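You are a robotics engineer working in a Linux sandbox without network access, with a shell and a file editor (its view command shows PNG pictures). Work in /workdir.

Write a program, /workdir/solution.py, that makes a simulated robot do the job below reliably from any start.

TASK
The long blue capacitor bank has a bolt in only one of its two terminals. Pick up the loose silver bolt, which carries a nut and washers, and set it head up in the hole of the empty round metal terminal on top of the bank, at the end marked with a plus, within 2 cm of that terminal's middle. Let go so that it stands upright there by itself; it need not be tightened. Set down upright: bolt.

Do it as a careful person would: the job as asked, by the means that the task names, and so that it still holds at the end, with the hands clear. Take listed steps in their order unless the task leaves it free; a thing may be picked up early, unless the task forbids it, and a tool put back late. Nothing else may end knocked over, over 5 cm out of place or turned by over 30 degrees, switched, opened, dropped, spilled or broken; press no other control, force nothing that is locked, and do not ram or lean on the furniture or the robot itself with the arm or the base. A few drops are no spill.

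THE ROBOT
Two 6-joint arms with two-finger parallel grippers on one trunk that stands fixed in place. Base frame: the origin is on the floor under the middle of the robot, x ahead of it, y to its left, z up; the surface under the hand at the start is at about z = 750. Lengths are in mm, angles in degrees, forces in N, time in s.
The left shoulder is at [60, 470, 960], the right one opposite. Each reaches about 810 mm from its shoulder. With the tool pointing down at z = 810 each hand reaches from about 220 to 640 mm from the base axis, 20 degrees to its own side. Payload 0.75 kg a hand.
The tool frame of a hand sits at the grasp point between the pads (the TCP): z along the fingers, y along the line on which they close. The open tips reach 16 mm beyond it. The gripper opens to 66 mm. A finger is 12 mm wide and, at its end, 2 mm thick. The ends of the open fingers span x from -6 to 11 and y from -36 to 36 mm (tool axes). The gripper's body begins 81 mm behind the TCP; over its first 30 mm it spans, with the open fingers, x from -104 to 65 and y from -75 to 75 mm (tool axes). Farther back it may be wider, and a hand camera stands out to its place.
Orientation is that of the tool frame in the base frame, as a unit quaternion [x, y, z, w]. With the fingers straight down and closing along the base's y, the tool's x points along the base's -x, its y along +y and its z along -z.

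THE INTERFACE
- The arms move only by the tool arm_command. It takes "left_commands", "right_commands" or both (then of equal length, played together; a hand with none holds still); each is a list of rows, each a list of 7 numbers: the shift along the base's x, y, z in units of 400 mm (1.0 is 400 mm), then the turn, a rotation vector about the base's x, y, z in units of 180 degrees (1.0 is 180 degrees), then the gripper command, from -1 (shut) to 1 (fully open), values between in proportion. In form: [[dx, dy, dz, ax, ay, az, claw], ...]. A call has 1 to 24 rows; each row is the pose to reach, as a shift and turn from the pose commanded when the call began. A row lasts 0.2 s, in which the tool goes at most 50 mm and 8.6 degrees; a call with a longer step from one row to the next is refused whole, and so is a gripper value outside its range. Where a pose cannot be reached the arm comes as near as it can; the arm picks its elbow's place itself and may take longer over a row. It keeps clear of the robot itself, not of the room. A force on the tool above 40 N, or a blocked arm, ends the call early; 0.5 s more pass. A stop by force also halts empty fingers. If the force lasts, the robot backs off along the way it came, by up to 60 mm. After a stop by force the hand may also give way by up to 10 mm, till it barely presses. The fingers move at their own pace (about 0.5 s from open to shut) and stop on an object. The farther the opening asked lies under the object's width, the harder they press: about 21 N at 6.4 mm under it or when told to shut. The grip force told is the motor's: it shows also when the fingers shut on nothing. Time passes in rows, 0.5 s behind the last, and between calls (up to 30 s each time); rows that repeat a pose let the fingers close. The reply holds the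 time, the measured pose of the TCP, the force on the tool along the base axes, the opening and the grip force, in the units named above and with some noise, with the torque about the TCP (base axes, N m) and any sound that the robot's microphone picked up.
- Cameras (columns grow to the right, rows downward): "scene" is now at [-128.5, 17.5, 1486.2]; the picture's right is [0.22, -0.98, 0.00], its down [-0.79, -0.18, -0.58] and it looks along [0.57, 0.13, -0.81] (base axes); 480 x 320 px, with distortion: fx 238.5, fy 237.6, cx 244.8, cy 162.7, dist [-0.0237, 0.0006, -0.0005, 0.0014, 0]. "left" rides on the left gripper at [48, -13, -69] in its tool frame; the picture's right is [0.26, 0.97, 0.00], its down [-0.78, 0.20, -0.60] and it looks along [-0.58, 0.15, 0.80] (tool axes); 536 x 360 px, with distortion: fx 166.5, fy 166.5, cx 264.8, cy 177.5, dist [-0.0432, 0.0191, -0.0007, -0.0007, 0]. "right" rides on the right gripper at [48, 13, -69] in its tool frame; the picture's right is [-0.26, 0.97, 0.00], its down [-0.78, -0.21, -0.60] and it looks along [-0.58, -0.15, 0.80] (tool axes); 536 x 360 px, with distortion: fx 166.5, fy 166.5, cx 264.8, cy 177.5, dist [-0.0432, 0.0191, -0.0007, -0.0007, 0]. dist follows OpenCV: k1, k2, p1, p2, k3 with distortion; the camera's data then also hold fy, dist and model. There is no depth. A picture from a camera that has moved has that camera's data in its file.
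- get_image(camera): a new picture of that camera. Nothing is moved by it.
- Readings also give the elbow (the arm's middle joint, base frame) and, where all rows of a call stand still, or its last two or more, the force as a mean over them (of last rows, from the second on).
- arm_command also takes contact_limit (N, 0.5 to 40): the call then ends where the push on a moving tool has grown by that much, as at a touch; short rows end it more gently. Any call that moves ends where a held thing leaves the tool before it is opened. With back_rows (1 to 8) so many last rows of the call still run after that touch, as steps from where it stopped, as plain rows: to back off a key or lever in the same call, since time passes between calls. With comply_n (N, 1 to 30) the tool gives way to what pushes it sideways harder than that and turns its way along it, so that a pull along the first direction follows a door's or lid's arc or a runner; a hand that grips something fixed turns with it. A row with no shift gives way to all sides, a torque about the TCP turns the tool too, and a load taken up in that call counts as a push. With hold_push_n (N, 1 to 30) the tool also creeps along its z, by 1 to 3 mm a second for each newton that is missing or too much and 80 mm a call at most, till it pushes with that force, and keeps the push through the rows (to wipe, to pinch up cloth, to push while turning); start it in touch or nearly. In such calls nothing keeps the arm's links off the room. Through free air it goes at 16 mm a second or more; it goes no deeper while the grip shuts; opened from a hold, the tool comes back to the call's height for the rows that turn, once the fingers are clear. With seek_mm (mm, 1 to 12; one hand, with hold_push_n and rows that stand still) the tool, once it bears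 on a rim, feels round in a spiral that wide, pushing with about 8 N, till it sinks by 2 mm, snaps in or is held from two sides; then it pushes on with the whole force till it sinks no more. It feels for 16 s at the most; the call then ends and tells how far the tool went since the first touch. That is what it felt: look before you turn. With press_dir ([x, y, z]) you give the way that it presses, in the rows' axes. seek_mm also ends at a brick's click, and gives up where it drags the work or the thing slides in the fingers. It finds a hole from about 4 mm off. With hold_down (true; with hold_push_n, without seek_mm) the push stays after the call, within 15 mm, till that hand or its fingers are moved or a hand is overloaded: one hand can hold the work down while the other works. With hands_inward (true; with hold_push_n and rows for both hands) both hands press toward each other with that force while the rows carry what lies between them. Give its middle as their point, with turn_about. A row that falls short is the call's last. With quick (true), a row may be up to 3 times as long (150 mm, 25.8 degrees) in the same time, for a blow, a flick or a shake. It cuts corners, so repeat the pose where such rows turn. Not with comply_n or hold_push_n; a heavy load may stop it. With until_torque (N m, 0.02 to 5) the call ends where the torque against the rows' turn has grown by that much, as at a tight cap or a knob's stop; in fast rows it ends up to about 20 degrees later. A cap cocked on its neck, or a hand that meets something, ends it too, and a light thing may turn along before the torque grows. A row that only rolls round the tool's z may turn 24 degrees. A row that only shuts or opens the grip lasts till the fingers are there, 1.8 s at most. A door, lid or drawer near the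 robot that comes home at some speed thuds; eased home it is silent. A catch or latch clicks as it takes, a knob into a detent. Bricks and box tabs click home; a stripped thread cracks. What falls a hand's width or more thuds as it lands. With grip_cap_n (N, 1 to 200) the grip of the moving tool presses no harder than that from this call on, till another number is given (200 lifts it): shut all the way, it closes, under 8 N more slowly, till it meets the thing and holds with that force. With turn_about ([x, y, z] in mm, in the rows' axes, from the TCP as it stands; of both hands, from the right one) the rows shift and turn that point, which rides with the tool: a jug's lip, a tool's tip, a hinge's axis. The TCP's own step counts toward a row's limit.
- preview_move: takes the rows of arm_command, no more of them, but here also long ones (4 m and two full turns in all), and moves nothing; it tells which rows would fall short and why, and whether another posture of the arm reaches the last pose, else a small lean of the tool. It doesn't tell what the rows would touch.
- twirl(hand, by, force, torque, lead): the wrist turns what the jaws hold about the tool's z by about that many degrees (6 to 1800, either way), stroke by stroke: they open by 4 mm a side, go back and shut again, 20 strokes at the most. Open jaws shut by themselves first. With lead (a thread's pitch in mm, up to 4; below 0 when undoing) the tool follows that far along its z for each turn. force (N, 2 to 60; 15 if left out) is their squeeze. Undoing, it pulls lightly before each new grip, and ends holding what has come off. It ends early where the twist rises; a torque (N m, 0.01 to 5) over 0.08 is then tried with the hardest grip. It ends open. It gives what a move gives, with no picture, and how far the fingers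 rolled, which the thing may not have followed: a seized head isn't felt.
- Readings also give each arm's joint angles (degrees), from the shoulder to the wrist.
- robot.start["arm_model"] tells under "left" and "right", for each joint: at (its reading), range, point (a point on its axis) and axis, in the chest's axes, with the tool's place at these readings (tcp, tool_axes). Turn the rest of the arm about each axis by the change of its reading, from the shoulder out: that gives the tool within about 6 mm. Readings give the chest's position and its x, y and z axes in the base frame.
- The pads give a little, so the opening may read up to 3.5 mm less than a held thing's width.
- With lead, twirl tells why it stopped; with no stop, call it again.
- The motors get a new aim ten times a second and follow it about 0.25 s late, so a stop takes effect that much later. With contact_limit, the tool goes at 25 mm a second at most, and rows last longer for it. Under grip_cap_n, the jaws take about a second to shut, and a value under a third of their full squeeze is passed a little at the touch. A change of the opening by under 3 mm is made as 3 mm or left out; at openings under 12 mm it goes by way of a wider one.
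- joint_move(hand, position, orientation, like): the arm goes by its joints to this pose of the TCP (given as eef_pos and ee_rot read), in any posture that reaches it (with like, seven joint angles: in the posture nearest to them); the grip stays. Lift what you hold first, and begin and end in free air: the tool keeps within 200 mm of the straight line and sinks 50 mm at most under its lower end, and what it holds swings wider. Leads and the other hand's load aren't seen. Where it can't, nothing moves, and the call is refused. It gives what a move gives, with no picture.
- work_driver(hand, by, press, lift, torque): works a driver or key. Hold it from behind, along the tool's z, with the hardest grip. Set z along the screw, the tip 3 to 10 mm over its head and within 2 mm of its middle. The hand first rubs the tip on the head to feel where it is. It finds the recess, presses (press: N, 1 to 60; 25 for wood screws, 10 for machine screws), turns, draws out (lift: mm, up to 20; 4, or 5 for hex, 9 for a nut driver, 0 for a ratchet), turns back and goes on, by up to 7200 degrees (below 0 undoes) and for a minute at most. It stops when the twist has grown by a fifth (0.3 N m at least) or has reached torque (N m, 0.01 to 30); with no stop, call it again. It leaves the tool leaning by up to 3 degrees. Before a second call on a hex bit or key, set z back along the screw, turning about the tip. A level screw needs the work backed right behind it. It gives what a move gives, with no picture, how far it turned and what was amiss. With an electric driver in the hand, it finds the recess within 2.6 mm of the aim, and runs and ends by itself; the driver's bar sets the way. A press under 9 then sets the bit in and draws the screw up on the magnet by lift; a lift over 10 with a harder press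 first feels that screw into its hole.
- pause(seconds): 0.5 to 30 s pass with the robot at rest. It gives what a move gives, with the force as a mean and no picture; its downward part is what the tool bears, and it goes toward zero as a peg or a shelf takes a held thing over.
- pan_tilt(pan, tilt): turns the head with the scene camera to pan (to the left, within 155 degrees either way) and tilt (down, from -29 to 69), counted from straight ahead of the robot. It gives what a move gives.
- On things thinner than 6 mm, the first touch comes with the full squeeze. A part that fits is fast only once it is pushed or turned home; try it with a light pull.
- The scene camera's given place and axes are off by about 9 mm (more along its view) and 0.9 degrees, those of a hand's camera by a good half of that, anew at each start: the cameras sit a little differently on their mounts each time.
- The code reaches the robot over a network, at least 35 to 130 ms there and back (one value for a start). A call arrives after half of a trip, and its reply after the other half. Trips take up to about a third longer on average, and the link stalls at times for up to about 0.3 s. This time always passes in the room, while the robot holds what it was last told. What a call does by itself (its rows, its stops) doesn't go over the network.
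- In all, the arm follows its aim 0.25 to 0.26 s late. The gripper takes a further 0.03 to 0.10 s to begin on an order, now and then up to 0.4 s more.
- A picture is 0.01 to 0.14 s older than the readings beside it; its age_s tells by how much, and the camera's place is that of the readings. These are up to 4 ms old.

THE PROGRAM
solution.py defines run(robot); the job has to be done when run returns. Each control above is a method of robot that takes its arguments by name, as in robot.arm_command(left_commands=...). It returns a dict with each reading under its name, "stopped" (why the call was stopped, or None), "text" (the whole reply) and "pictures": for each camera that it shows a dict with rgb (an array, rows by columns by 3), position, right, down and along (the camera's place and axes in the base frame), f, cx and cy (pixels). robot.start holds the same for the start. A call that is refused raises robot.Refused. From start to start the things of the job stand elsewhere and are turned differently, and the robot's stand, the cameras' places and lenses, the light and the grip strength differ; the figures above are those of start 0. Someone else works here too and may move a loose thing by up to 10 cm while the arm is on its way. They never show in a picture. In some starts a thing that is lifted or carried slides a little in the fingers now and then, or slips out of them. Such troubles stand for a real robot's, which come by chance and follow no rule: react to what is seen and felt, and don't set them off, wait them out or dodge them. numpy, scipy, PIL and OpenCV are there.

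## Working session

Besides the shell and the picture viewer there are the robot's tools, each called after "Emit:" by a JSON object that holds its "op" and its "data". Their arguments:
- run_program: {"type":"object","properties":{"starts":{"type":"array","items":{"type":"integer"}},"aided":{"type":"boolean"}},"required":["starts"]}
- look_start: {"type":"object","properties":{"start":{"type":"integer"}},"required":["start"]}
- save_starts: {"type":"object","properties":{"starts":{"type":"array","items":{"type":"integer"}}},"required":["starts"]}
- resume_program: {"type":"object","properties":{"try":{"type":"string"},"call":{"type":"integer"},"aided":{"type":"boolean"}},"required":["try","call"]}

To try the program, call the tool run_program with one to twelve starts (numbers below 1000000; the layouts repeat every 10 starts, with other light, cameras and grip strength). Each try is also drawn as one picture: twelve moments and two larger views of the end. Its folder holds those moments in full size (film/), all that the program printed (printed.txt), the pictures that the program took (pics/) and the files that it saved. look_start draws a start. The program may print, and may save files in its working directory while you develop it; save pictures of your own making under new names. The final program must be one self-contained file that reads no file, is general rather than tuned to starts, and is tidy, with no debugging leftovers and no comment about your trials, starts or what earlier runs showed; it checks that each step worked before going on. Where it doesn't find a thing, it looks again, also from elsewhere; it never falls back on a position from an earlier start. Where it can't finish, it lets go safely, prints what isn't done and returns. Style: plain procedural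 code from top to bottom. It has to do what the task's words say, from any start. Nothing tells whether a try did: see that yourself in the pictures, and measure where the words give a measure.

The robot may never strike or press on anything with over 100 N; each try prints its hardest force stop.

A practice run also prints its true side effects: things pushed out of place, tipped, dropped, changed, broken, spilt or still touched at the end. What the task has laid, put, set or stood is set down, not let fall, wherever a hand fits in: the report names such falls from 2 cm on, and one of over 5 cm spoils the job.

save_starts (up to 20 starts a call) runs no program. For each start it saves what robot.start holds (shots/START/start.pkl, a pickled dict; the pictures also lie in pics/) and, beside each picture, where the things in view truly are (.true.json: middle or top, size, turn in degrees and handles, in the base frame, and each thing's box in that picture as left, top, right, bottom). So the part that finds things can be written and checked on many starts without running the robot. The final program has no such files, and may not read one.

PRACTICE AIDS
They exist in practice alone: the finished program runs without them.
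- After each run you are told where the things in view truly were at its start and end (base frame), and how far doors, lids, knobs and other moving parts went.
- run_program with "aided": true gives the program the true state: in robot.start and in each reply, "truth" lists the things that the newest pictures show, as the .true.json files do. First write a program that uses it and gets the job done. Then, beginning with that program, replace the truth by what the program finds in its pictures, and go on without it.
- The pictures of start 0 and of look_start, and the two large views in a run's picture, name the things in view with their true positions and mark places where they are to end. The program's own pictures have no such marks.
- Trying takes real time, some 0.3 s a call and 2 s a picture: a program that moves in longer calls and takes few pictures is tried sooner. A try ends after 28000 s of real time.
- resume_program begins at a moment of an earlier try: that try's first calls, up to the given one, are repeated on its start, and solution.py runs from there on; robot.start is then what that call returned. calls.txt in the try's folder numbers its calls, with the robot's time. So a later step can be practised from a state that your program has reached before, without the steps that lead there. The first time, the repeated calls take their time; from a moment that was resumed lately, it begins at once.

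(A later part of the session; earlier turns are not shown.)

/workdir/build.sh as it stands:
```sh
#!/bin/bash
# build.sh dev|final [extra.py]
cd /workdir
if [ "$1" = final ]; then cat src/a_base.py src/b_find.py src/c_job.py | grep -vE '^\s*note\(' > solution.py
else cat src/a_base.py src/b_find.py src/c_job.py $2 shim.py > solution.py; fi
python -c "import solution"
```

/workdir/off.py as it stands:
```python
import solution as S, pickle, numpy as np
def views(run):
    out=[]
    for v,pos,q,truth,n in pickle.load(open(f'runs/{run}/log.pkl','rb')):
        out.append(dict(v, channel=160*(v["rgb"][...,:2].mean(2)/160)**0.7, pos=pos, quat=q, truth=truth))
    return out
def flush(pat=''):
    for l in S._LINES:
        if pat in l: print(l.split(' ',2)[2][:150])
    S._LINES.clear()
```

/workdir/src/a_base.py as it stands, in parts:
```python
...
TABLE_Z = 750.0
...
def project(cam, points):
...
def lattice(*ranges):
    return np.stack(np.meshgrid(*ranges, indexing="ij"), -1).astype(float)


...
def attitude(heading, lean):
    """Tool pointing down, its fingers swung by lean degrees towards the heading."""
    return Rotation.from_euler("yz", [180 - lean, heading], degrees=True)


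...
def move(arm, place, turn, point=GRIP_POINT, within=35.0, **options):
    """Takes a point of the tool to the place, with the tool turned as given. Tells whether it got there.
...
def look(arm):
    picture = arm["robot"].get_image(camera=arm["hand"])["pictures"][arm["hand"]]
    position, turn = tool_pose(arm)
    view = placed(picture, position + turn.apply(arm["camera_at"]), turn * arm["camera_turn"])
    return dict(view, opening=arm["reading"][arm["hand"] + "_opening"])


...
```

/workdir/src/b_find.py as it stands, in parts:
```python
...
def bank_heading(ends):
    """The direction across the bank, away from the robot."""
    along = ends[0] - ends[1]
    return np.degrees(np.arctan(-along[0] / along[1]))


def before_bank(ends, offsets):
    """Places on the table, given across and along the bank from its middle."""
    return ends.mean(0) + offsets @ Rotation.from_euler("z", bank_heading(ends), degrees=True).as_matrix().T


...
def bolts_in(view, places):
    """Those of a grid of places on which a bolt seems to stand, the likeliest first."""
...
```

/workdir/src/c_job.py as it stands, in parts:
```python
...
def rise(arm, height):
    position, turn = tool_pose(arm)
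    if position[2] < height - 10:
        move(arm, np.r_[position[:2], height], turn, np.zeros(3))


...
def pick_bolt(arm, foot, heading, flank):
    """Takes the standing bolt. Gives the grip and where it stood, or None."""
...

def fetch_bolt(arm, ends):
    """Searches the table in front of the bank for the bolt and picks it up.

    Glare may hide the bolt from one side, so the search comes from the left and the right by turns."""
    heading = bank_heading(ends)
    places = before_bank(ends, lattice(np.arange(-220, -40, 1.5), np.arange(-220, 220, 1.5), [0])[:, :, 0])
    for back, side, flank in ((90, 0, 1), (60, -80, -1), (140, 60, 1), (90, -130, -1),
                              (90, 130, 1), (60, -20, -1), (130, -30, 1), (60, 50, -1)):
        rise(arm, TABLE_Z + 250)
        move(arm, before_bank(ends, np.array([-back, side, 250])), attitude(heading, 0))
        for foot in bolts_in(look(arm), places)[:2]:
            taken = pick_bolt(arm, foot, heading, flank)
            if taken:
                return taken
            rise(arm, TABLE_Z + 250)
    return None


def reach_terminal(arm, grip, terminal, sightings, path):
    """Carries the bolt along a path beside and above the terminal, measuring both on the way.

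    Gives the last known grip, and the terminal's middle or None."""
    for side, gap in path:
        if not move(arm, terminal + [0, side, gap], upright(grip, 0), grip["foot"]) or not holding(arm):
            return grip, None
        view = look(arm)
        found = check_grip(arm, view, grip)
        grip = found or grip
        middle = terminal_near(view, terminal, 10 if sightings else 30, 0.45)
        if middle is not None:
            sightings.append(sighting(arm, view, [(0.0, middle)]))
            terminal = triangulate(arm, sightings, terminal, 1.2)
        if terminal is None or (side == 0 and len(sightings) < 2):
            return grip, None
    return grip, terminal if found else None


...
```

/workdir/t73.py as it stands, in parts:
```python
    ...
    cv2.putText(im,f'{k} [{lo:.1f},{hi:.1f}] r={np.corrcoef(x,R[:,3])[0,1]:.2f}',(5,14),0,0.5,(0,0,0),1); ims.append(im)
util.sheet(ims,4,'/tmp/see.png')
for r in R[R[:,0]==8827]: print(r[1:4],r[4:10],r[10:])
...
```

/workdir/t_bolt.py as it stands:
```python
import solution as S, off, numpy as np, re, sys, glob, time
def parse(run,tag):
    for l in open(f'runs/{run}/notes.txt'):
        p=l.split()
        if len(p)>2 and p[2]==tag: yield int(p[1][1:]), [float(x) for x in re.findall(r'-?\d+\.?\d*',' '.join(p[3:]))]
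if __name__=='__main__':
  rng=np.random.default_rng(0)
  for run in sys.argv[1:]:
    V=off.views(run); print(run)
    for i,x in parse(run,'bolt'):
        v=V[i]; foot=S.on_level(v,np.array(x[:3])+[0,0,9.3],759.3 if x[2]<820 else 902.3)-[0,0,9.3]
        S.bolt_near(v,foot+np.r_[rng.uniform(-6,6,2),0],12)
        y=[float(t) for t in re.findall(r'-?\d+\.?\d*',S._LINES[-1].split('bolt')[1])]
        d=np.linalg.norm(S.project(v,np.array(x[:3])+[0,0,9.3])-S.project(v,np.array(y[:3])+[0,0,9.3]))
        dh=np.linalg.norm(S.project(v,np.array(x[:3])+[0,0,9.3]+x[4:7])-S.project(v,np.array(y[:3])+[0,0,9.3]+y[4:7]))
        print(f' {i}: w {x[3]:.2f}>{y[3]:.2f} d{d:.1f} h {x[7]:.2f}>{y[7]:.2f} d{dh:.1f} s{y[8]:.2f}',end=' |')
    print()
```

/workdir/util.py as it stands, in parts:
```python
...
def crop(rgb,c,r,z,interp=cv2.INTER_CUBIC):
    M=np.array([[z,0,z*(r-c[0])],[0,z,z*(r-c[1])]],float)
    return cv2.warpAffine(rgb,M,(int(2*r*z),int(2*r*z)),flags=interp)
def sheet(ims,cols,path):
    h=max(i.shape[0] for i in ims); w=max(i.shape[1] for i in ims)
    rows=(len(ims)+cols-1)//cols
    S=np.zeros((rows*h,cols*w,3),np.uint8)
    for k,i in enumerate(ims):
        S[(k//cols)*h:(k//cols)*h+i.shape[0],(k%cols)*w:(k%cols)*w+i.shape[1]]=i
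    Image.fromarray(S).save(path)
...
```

```bash
cd /workdir && grep -v MOVE runs/069_start8827/notes.txt | cut -c1-200 | head -90
```

```text
#5 v-1    truth [[236.0 2.0 776.0] -88.0 750.0] None [335.0 49.0 821.0]
#5 v-1 GAIN 1.0
#7 v0    truth [[236.0 2.0 776.0] -88.0 750.0] None [335.0 49.0 821.0]
#7 v1 mount [50.5 -15.7 -78.5] 1.0
#10 v1    truth [[236.0 2.0 776.0] -88.0 750.0] None [335.0 49.0 821.0]
#10 v1 BANK [[369.8 -118.5 750.0] [326.1 194.5 750.0]] 0.753
#12 v1    truth [[236.0 2.0 776.0] -88.0 750.0] None [335.0 49.0 821.0]
#12 v2 terminal [313.9 207.5 903.9] 0.982
#14 v2    truth [[236.0 2.0 776.0] -88.0 750.0] [0.000 0.000] [335.0 49.0 821.0]
#14 v3 candidate [[278.2 -178.0 750.0] [227.0 232.8 750.0]] [0.858 0.795]
#17 v3    truth [[236.0 2.0 776.0] -88.0 750.0] [0.000 0.000] [335.0 49.0 821.0]
#17 v4 bolt [277.2 -187.7 741.5] 0.333 [2.3 0.211 16.7] 0.000 0.789
#21 v4    truth [[236.0 2.0 776.0] -88.0 750.0] None [335.0 49.0 821.0]
#21 v5 bolt [211.9 252.9 742.0] 0.153 [2.4 3.6 42.0] 0.000 0.669
#24 v5    truth [[236.0 2.0 776.0] -88.0 750.0] [0.000 0.000] [335.0 49.0 821.0]
#24 v6 candidate [[206.9 127.0 750.0] [200.3 174.6 750.0] [204.2 255.4 750.0] [242.1 4.7 750.0] [282.5 -175.9 750.0] [227.2 231.4 750.0]] [0.790 0.827 0.810 1.1 0.828 0.794]
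#27 v6    truth [[236.0 2.0 776.0] -88.0 750.0] [0.000 0.000] [335.0 49.0 821.0]
#27 v7 bolt [227.1 -5.4 758.7] 0.370 [0.185 6.4 25.8] 0.000 0.854
#32 v7    truth [[236.0 2.0 776.0] -88.0 750.0] [0.000 0.000] [335.0 49.0 821.0]
#32 v8 candidate [[207.9 239.3 750.0] [264.3 -154.2 750.0] [297.1 -117.8 750.0]] [0.818 0.931 0.838]
#35 v8    truth [[236.0 2.0 776.0] -88.0 750.0] [0.000 0.000] [335.0 49.0 821.0]
#35 v9 bolt [275.3 -168.5 759.6] 0.267 [5.1 2.9 40.4] 0.000 0.705
#39 v9    truth [[236.0 2.0 776.0] -88.0 750.0] [0.000 0.000] [335.0 49.0 821.0]
#39 v10 bolt [297.1 -123.3 755.7] 0.450 [1.7 7.9 44.5] 0.000 0.719
#42 v10    truth [[236.0 2.0 776.0] -88.0 750.0] [0.000 0.000] [335.0 49.0 821.0]
#42 v11 candidate [[192.0 234.0 750.0] [228.1 7.3 750.0]] [0.791 0.837]
#45 v11    truth [[236.0 2.0 776.0] -88.0 750.0] [0.000 0.000] [335.0 49.0 821.0]
#45 v12 bolt [236.4 -2.9 767.9] 0.515 [7.6 11.7 15.9] 0.333 0.866
#49 v12    truth [[236.0 2.0 776.0] -88.0 750.0] [0.000 0.000] [335.0 49.0 821.0]
#49 v13 bolt [197.7 237.5 762.5] 0.183 [3.6 4.3 37.7] 0.000 0.638
#52 v13    truth [[236.0 2.0 776.0] -88.0 750.0] [0.000 0.000] [335.0 49.0 821.0]
#52 v14 candidate [[229.0 22.6 750.0] [271.3 -139.6 750.0] [297.7 -111.7 750.0]] [0.846 0.855 0.903]
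#55 v14    truth [[236.0 2.0 776.0] -88.0 750.0] [0.000 0.000] [335.0 49.0 821.0]
#55 v15 bolt [295.0 -121.2 763.3] 0.483 [3.7 4.3 36.8] 0.000 0.686
#59 v15    truth [[236.0 2.0 776.0] -88.0 750.0] [0.000 0.000] [335.0 49.0 821.0]
#59 v16 bolt [302.0 -127.2 738.4] 0.417 [-5.2 9.8 61.5] 0.000 0.746
#63 v16    truth [[236.0 2.0 776.0] -88.0 750.0] [0.000 0.000] [335.0 49.0 821.0]
#63 v17 candidate [[197.1 -19.7 750.0] [206.0 166.3 750.0] [231.8 24.5 750.0] [282.0 -172.9 750.0] [229.7 224.1 750.0] [262.7 63.6 750.0]] [0.782 0.872 0.850 0.860 0.844 0.780]
#66 v17    truth [[236.0 2.0 776.0] -88.0 750.0] [0.000 0.000] [335.0 49.0 821.0]
#66 v18 bolt [224.9 177.1 765.8] 0.300 [0.946 8.0 26.1] 0.000 0.629
#73 v18    truth [[236.0 2.0 776.0] -88.0 750.0] [0.000 0.000] [335.0 49.0 821.0]
#73 v19 candidate [[269.1 -177.8 750.0] [297.5 -120.8 750.0]] [0.901 0.813]
#76 v19    truth [[236.0 2.0 776.0] -88.0 750.0] [0.000 0.000] [335.0 49.0 821.0]
#76 v20 bolt [269.3 -199.4 741.4] 0.300 [-0.909 9.2 42.6] 0.000 0.854
#80 v20    truth [[236.0 2.0 776.0] -88.0 750.0] [0.000 0.000] [335.0 49.0 821.0]
#80 v21 bolt [297.1 -125.6 751.0] 0.300 [1.7 8.5 49.2] 0.000 0.687
#83 v21    truth [[236.0 2.0 776.0] -88.0 750.0] [0.000 0.000] [335.0 49.0 821.0]
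#83 v22 candidate [[232.8 6.5 750.0] [232.0 33.6 750.0] [230.0 189.3 750.0]] [0.822 0.831 0.803]
#86 v22    truth [[236.0 2.0 776.0] -88.0 750.0] [0.000 0.000] [335.0 49.0 821.0]
#86 v23 bolt [224.4 19.2 717.3] 0.233 [-7.6 -12.2 65.9] 0.000 0.783
#90 v23    truth [[236.0 2.0 776.0] -88.0 750.0] [0.000 0.000] [335.0 49.0 821.0]
#90 v24 bolt [224.4 -8.7 764.7] 0.318 [0.604 7.9 19.5] 0.000 0.808
```

```bash
cd /workdir && python - <<'E'
import off,util,cv2,numpy as np, solution as S
V=off.views('069_start8827'); ims=[]
for i in [6,7,11,12,24,3]:
    v=V[i]; p=S.project(v,np.array([236,2,770.])); im=util.crop(v['rgb'],(int(p[0]),int(p[1])),50,3.5); cv2.putText(im,f'v{i}',(3,14),0,0.5,(255,0,0),1); ims.append(im)
util.sheet(ims,3,'/tmp/see.png')
E
```

```text
(no output)
```

View /tmp/see.png

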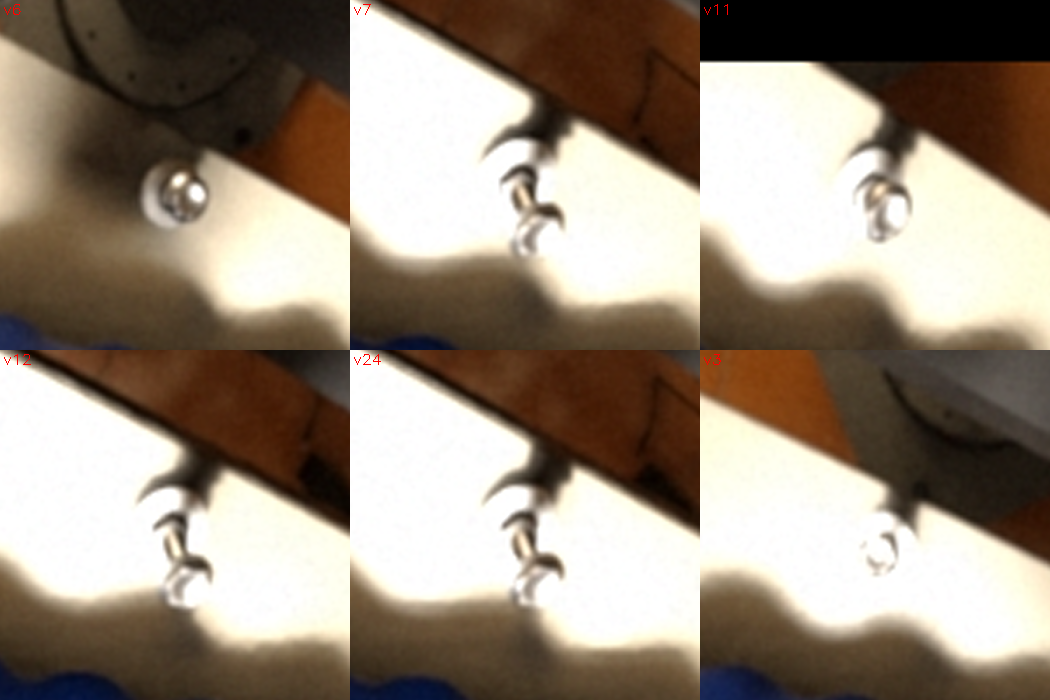

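```bash
cd /workdir && cp -r src src_v6 && python - <<'E'
import re
p='src/c_job.py'; s=open(p).read()
old=s[s.index("def fetch_bolt"):s.index("def reach_terminal")]
new='''def fetch_bolt(arm, ends):
    """Searches the table in front of the bank for the bolt and picks it up.

    Glare may hide the bolt from one side, so each likely place is approached from both."""
    heading = bank_heading(ends)
    places = before_bank(ends, lattice(np.arange(-220, -40, 1.5), np.arange(-220, 220, 1.5), [0])[:, :, 0])
    for back, side in ((90, 0), (60, -80), (140, 60), (90, -130), (90, 130), (60, -20), (130, -30), (60, 50)):
        rise(arm, TABLE_Z + 250)
        move(arm, before_bank(ends, np.array([-back, side, 250])), attitude(heading, 0))
        for foot in bolts_in(look(arm), places)[:2]:
            for flank in (1, -1):
                taken = pick_bolt(arm, foot, heading, flank)
                if taken:
                    return taken
                rise(arm, TABLE_Z + 250)
    return None


'''
open(p,'w').write(s.replace(old,new))
E
./build.sh dev
```

```text
(no output)
```

Emit:
{"op": "run_program", "data": {"starts": [8827], "aided": true}}

```text
start 8827: the program ran to its end; ended at 94 s after 69 calls; force stops 0; side effects: none; picture: runs/070_start8827/film.png
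truly, at the start (base frame, mm): plus terminal bolt middle [236.0, 2.0, 776.0], turned -88.0 degrees; supercapacitor bank middle [335.0, 49.0, 821.0], turned -82.0 degrees; minus terminal bolt middle [359.0, -117.0, 919.0], turned -82.0 degrees; minus terminal nut middle [359.0, -117.0, 900.0], turned to 90.0 degrees (shut 0.0, open 12470.0); minus terminal washer middle [359.0, -117.0, 894.0], slid to -0.0 (shut 0.0, open 43.0); plus terminal nut middle [236.0, 2.0, 765.0], turned to 90.0 degrees (shut 0.0, open 7862.0); plus terminal washer middle [236.0, 2.0, 758.0], slid to -0.2 (shut 0.0, open 27.0); adapter minus wire middle [430.0, 66.0, 752.0]; black meter lead middle [466.0, 22.0, 762.0]; red meter lead middle [468.0, 43.0, 764.0]; red banana plug middle [504.0, -49.0, 783.0], turned -97.0 degrees; black banana plug middle [501.0, -68.0, 783.0], turned -97.0 degrees; pliers handle middle [267.0, -197.0, 756.0], turned to 5.0 degrees (shut 0.0, open 34.0); pliers middle [288.0, -199.0, 756.0], turned 81.0 degrees; hand fan middle [246.0, 428.0, 831.0], turned 51.0 degrees; adapter plus wire middle [414.0, 140.0, 754.0]
truly, at the end (base frame, mm): plus terminal bolt middle [313.0, 206.0, 919.0], turned -96.0 degrees; supercapacitor bank middle [335.0, 49.0, 821.0], turned -82.0 degrees; plus terminal nut middle [313.0, 206.0, 908.0], turned to 90.0 degrees (shut 0.0, open 7862.0); plus spring washer middle [313.0, 206.0, 904.0], slid to 0.3 (shut 0.0, open 28.0); plus terminal washer middle [313.0, 206.0, 901.0], slid to -0.2 (shut 0.0, open 27.0); fan rotor middle [246.0, 428.0, 858.0], turned to -0.0 degrees (shut 0.0, open 360.0); hand fan middle [246.0, 428.0, 831.0], turned 51.0 degrees; red tape marker middle [355.0, 369.0, 776.0], turned -91.0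 degrees; adapter plus wire middle [369.0, 392.0, 779.0]; power adapter middle [486.0, 322.0, 791.0], turned -115.0 degrees; fan button middle [260.0, 417.0, 792.0], slid to -0.0 (shut 0.0, open 2.0); minus terminal bolt middle [359.0, -117.0, 919.0], turned -82.0 degrees; adapter plus wire middle [352.0, 322.0, 759.0]; power strip middle [427.0, 374.0, 766.0], turned -115.0 degrees; minus terminal nut middle [359.0, -117.0, 900.0], turned to 90.0 degrees (shut 0.0, open 12470.0); taped splice middle [374.0, 273.0, 755.0], turned -90.0 degrees
truly, parts that move: minus terminal nut turns from 0 (shut) to 12470 (open) degrees: 90 at the start, 90 to 90 on the way, 90 at the end; minus terminal washer slides from 0 (shut) to 43 (open) mm: -0 at the start, -0 to -0 on the way, -0 at the end; plus terminal nut turns from 0 (shut) to 7862 (open) degrees: 90 at the start, 90 to 90 on the way, 90 at the end; plus terminal washer slides from 0 (shut) to 27 (open) mm: -0.2 at the start, -0.2 to -0.2 on the way, -0.2 at the end; pliers handle turns from 0 (shut) to 34 (open) degrees: 5 at the start, 5 to 5 on the way, 5 at the end; black alligator clip lever turns from 0 (shut) to 38 (open) degrees: -0 at the start, -0 to -0 on the way, -0 at the end; red alligator clip lever turns from 0 (shut) to 38 (open) degrees: -0 at the start, -0 to -0 on the way, -0 at the end; fan rotor turns from 0 (shut) to 360 (open) degrees: -0 at the start, -0 to -0 on the way, -0 at the end
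The bolt stands in the plus terminal.
```

```bash
cd /workdir && grep -v -e MOVE -e "   truth" runs/070_start8827/notes.txt | cut -c1-170 | head -70; python t70.py 070
```

```text
#7 v1 mount [50.5 -15.7 -78.5] 1.0
#10 v1 BANK [[369.8 -118.5 750.0] [326.1 194.5 750.0]] 0.753
#12 v2 terminal [313.9 207.5 903.9] 0.982
#14 v3 candidate [[278.2 -178.0 750.0] [227.0 232.8 750.0]] [0.858 0.795]
#17 v4 bolt [277.9 -187.7 738.5] 0.267 [1.4 0.726 19.6] 0.000 0.816
#24 v5 bolt [209.6 258.6 756.9] 0.200 [-0.987 6.0 43.3] 0.000 0.674
#28 v6 bolt [213.4 216.7 744.1] 0.267 [5.8 8.4 39.4] 0.000 0.624
#31 v7 candidate [[196.5 -59.2 750.0] [206.5 119.4 750.0] [203.2 229.5 750.0] [202.9 253.7 750.0] [241.9 6.2 750.0] [279.7 -177.8 750.0] [271.6 -10.8 750.0]] [0.845 0.836
#34 v8 bolt [238.3 9.6 767.1] 0.727 [7.8 -7.1 14.9] 0.000 0.798
#34 v8 triangulate [238.3 9.6 767.1] [-0.000 0.000 -0.000] 0.000
#36 v9 bolt [237.0 7.9 764.4] 0.727 [8.0 -5.0 20.3] 0.000 0.831
#36 v9 triangulate [230.5 4.6 764.0] [-1.5 3.3 -0.724] 1.1
#38 v10 bolt [230.1 1.1 765.3] 0.636 [8.9 0.534 23.6] 0.583 0.876
#38 v10 triangulate [241.2 1.2 748.7] [-1.4 1.7 0.523] 1.8
#40 v11 bolt [235.3 -0.415 761.5] 0.697 [6.7 3.8 24.3] 0.708 0.984
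#40 v11 triangulate [238.5 2.9 750.4] [-0.702 2.1 0.046] 1.5
#42 v12 bolt [234.1 0.987 762.4] 0.636 [7.2 3.1 24.9] 0.667 1.1
#42 v12 triangulate [238.6 3.2 749.9] [-0.571 2.3 0.334] 1.6
#44 v13 bolt [233.5 1.2 760.8] 0.697 [6.6 2.4 28.6] 0.583 1.0
#44 v13 triangulate [238.4 3.0 750.4] [-0.623 2.4 0.343] 1.5
#46 v13 LANDED [1.2 -0.118 1.4]
#48 v14 held [2.3 -0.005 4.7] up [0.054 -0.032] 0.550 0.683 open 15.3
#48 v14 GRIP 15.3 4.2 [3.6 -0.468 3.4]
#52 v15 held [2.6 -0.000 4.3] up [0.230 0.212] 0.433 0.681 open 15.1
#52 v15 held [3.5 0.008 4.5] up [0.259 0.297] 0.333 0.634 open 15.1
#52 v15 held [3.9 0.015 4.5] up [0.354 0.049] 0.383 0.656 open 15.1
#52 v15 held [4.5 0.007 4.5] up [0.279 0.275] 0.433 0.657 open 15.1
#52 v15 held [1.6 -0.001 4.4] up [-0.326 0.290] 0.483 0.679 open 15.1
#52 v15 held [1.8 0.004 4.4] up [-0.182 0.332] 0.367 0.514 open 15.1
#52 v15 held [5.9 0.019 4.5] up [0.221 0.033] 0.450 0.587 open 15.1
#52 v15 held [3.7 -0.011 4.3] up [0.301 0.276] 0.450 0.672 open 15.1
#52 v15 held [1.2 -0.021 4.1] up [0.832 -0.187] 0.350 0.610 open 15.1
#52 v15 held [4.1 0.002 4.3] up [0.980 -0.028] 0.217 0.270 open 15.1
#52 v15 terminal [309.5 203.8 897.7] 0.983
#52 v15 triangulate [309.5 203.8 897.7] [-0.623 2.4 0.343] 0.000
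#54 v16 held [2.4 0.001 4.4] up [-0.011 0.026] 0.600 0.698 open 15.1
#54 v16 terminal [309.8 204.1 896.9] 1.0
#54 v16 triangulate [309.6 203.9 897.4] [-0.631 2.4 0.339] 0.037
#56 v17 held [2.4 -0.003 4.3] up [-0.005 0.004] 0.533 0.701 open 15.1
#56 v17 terminal [309.8 204.6 899.1] 1.0
#56 v17 triangulate [314.0 206.5 893.3] [-0.424 1.7 -0.435] 0.648
#58 v18 held [2.2 -0.004 4.3] up [-0.003 -0.006] 0.800 0.718 open 15.1
#58 v18 terminal [311.3 207.0 900.2] 0.966
#58 v18 triangulate [316.2 207.1 890.4] [-0.739 1.3 -0.603] 0.958
#60 v19 held [2.2 -0.007 4.3] up [-0.012 0.010] 0.550 0.716 open 15.1
#60 v19 terminal [311.7 206.5 900.3] 0.966
#60 v19 triangulate [316.2 207.4 890.4] [-0.659 1.2 -0.548] 0.976
#62 v20 held [2.2 -0.004 4.3] up [0.006 -0.009] 0.650 0.733 open 15.1
#62 v20 terminal [312.8 206.4 897.1] 0.765
#62 v20 triangulate [316.1 207.1 890.4] [-0.764 1.3 -0.602] 0.941
#64 v21 held [2.4 -0.004 4.3] up [0.008 -0.008] 0.717 0.724 open 15.1
#64 v21 HOVER [-0.171 0.574 6.1] 0.011
#67 v22 bolt [313.5 206.4 896.3] 0.783 [-6.8 -3.1 52.2] 0.000 1.2
#67 v22 RESULT [0.488 -0.005 0.000]
8827 err [-0.69 -0.69  3.1 ] white [0.5 0.8 1.  1.  1.  0.7] z [ 7.  7.  9. 10. 10.  7.] tilt [0.03 0.  ]
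```

```bash
cd /workdir && ./build.sh final && grep -n "note\|truth\|open(" solution.py; awk 'length>120' solution.py | head; python -m pyflakes solution.py 2>&1 | head; wc -l solution.py; cp solution.py solution_v6.txt; rm -rf src_v6; cp -r src src_v6
```

```text
python3.13: No module named pyflakes
735 solution.py
```

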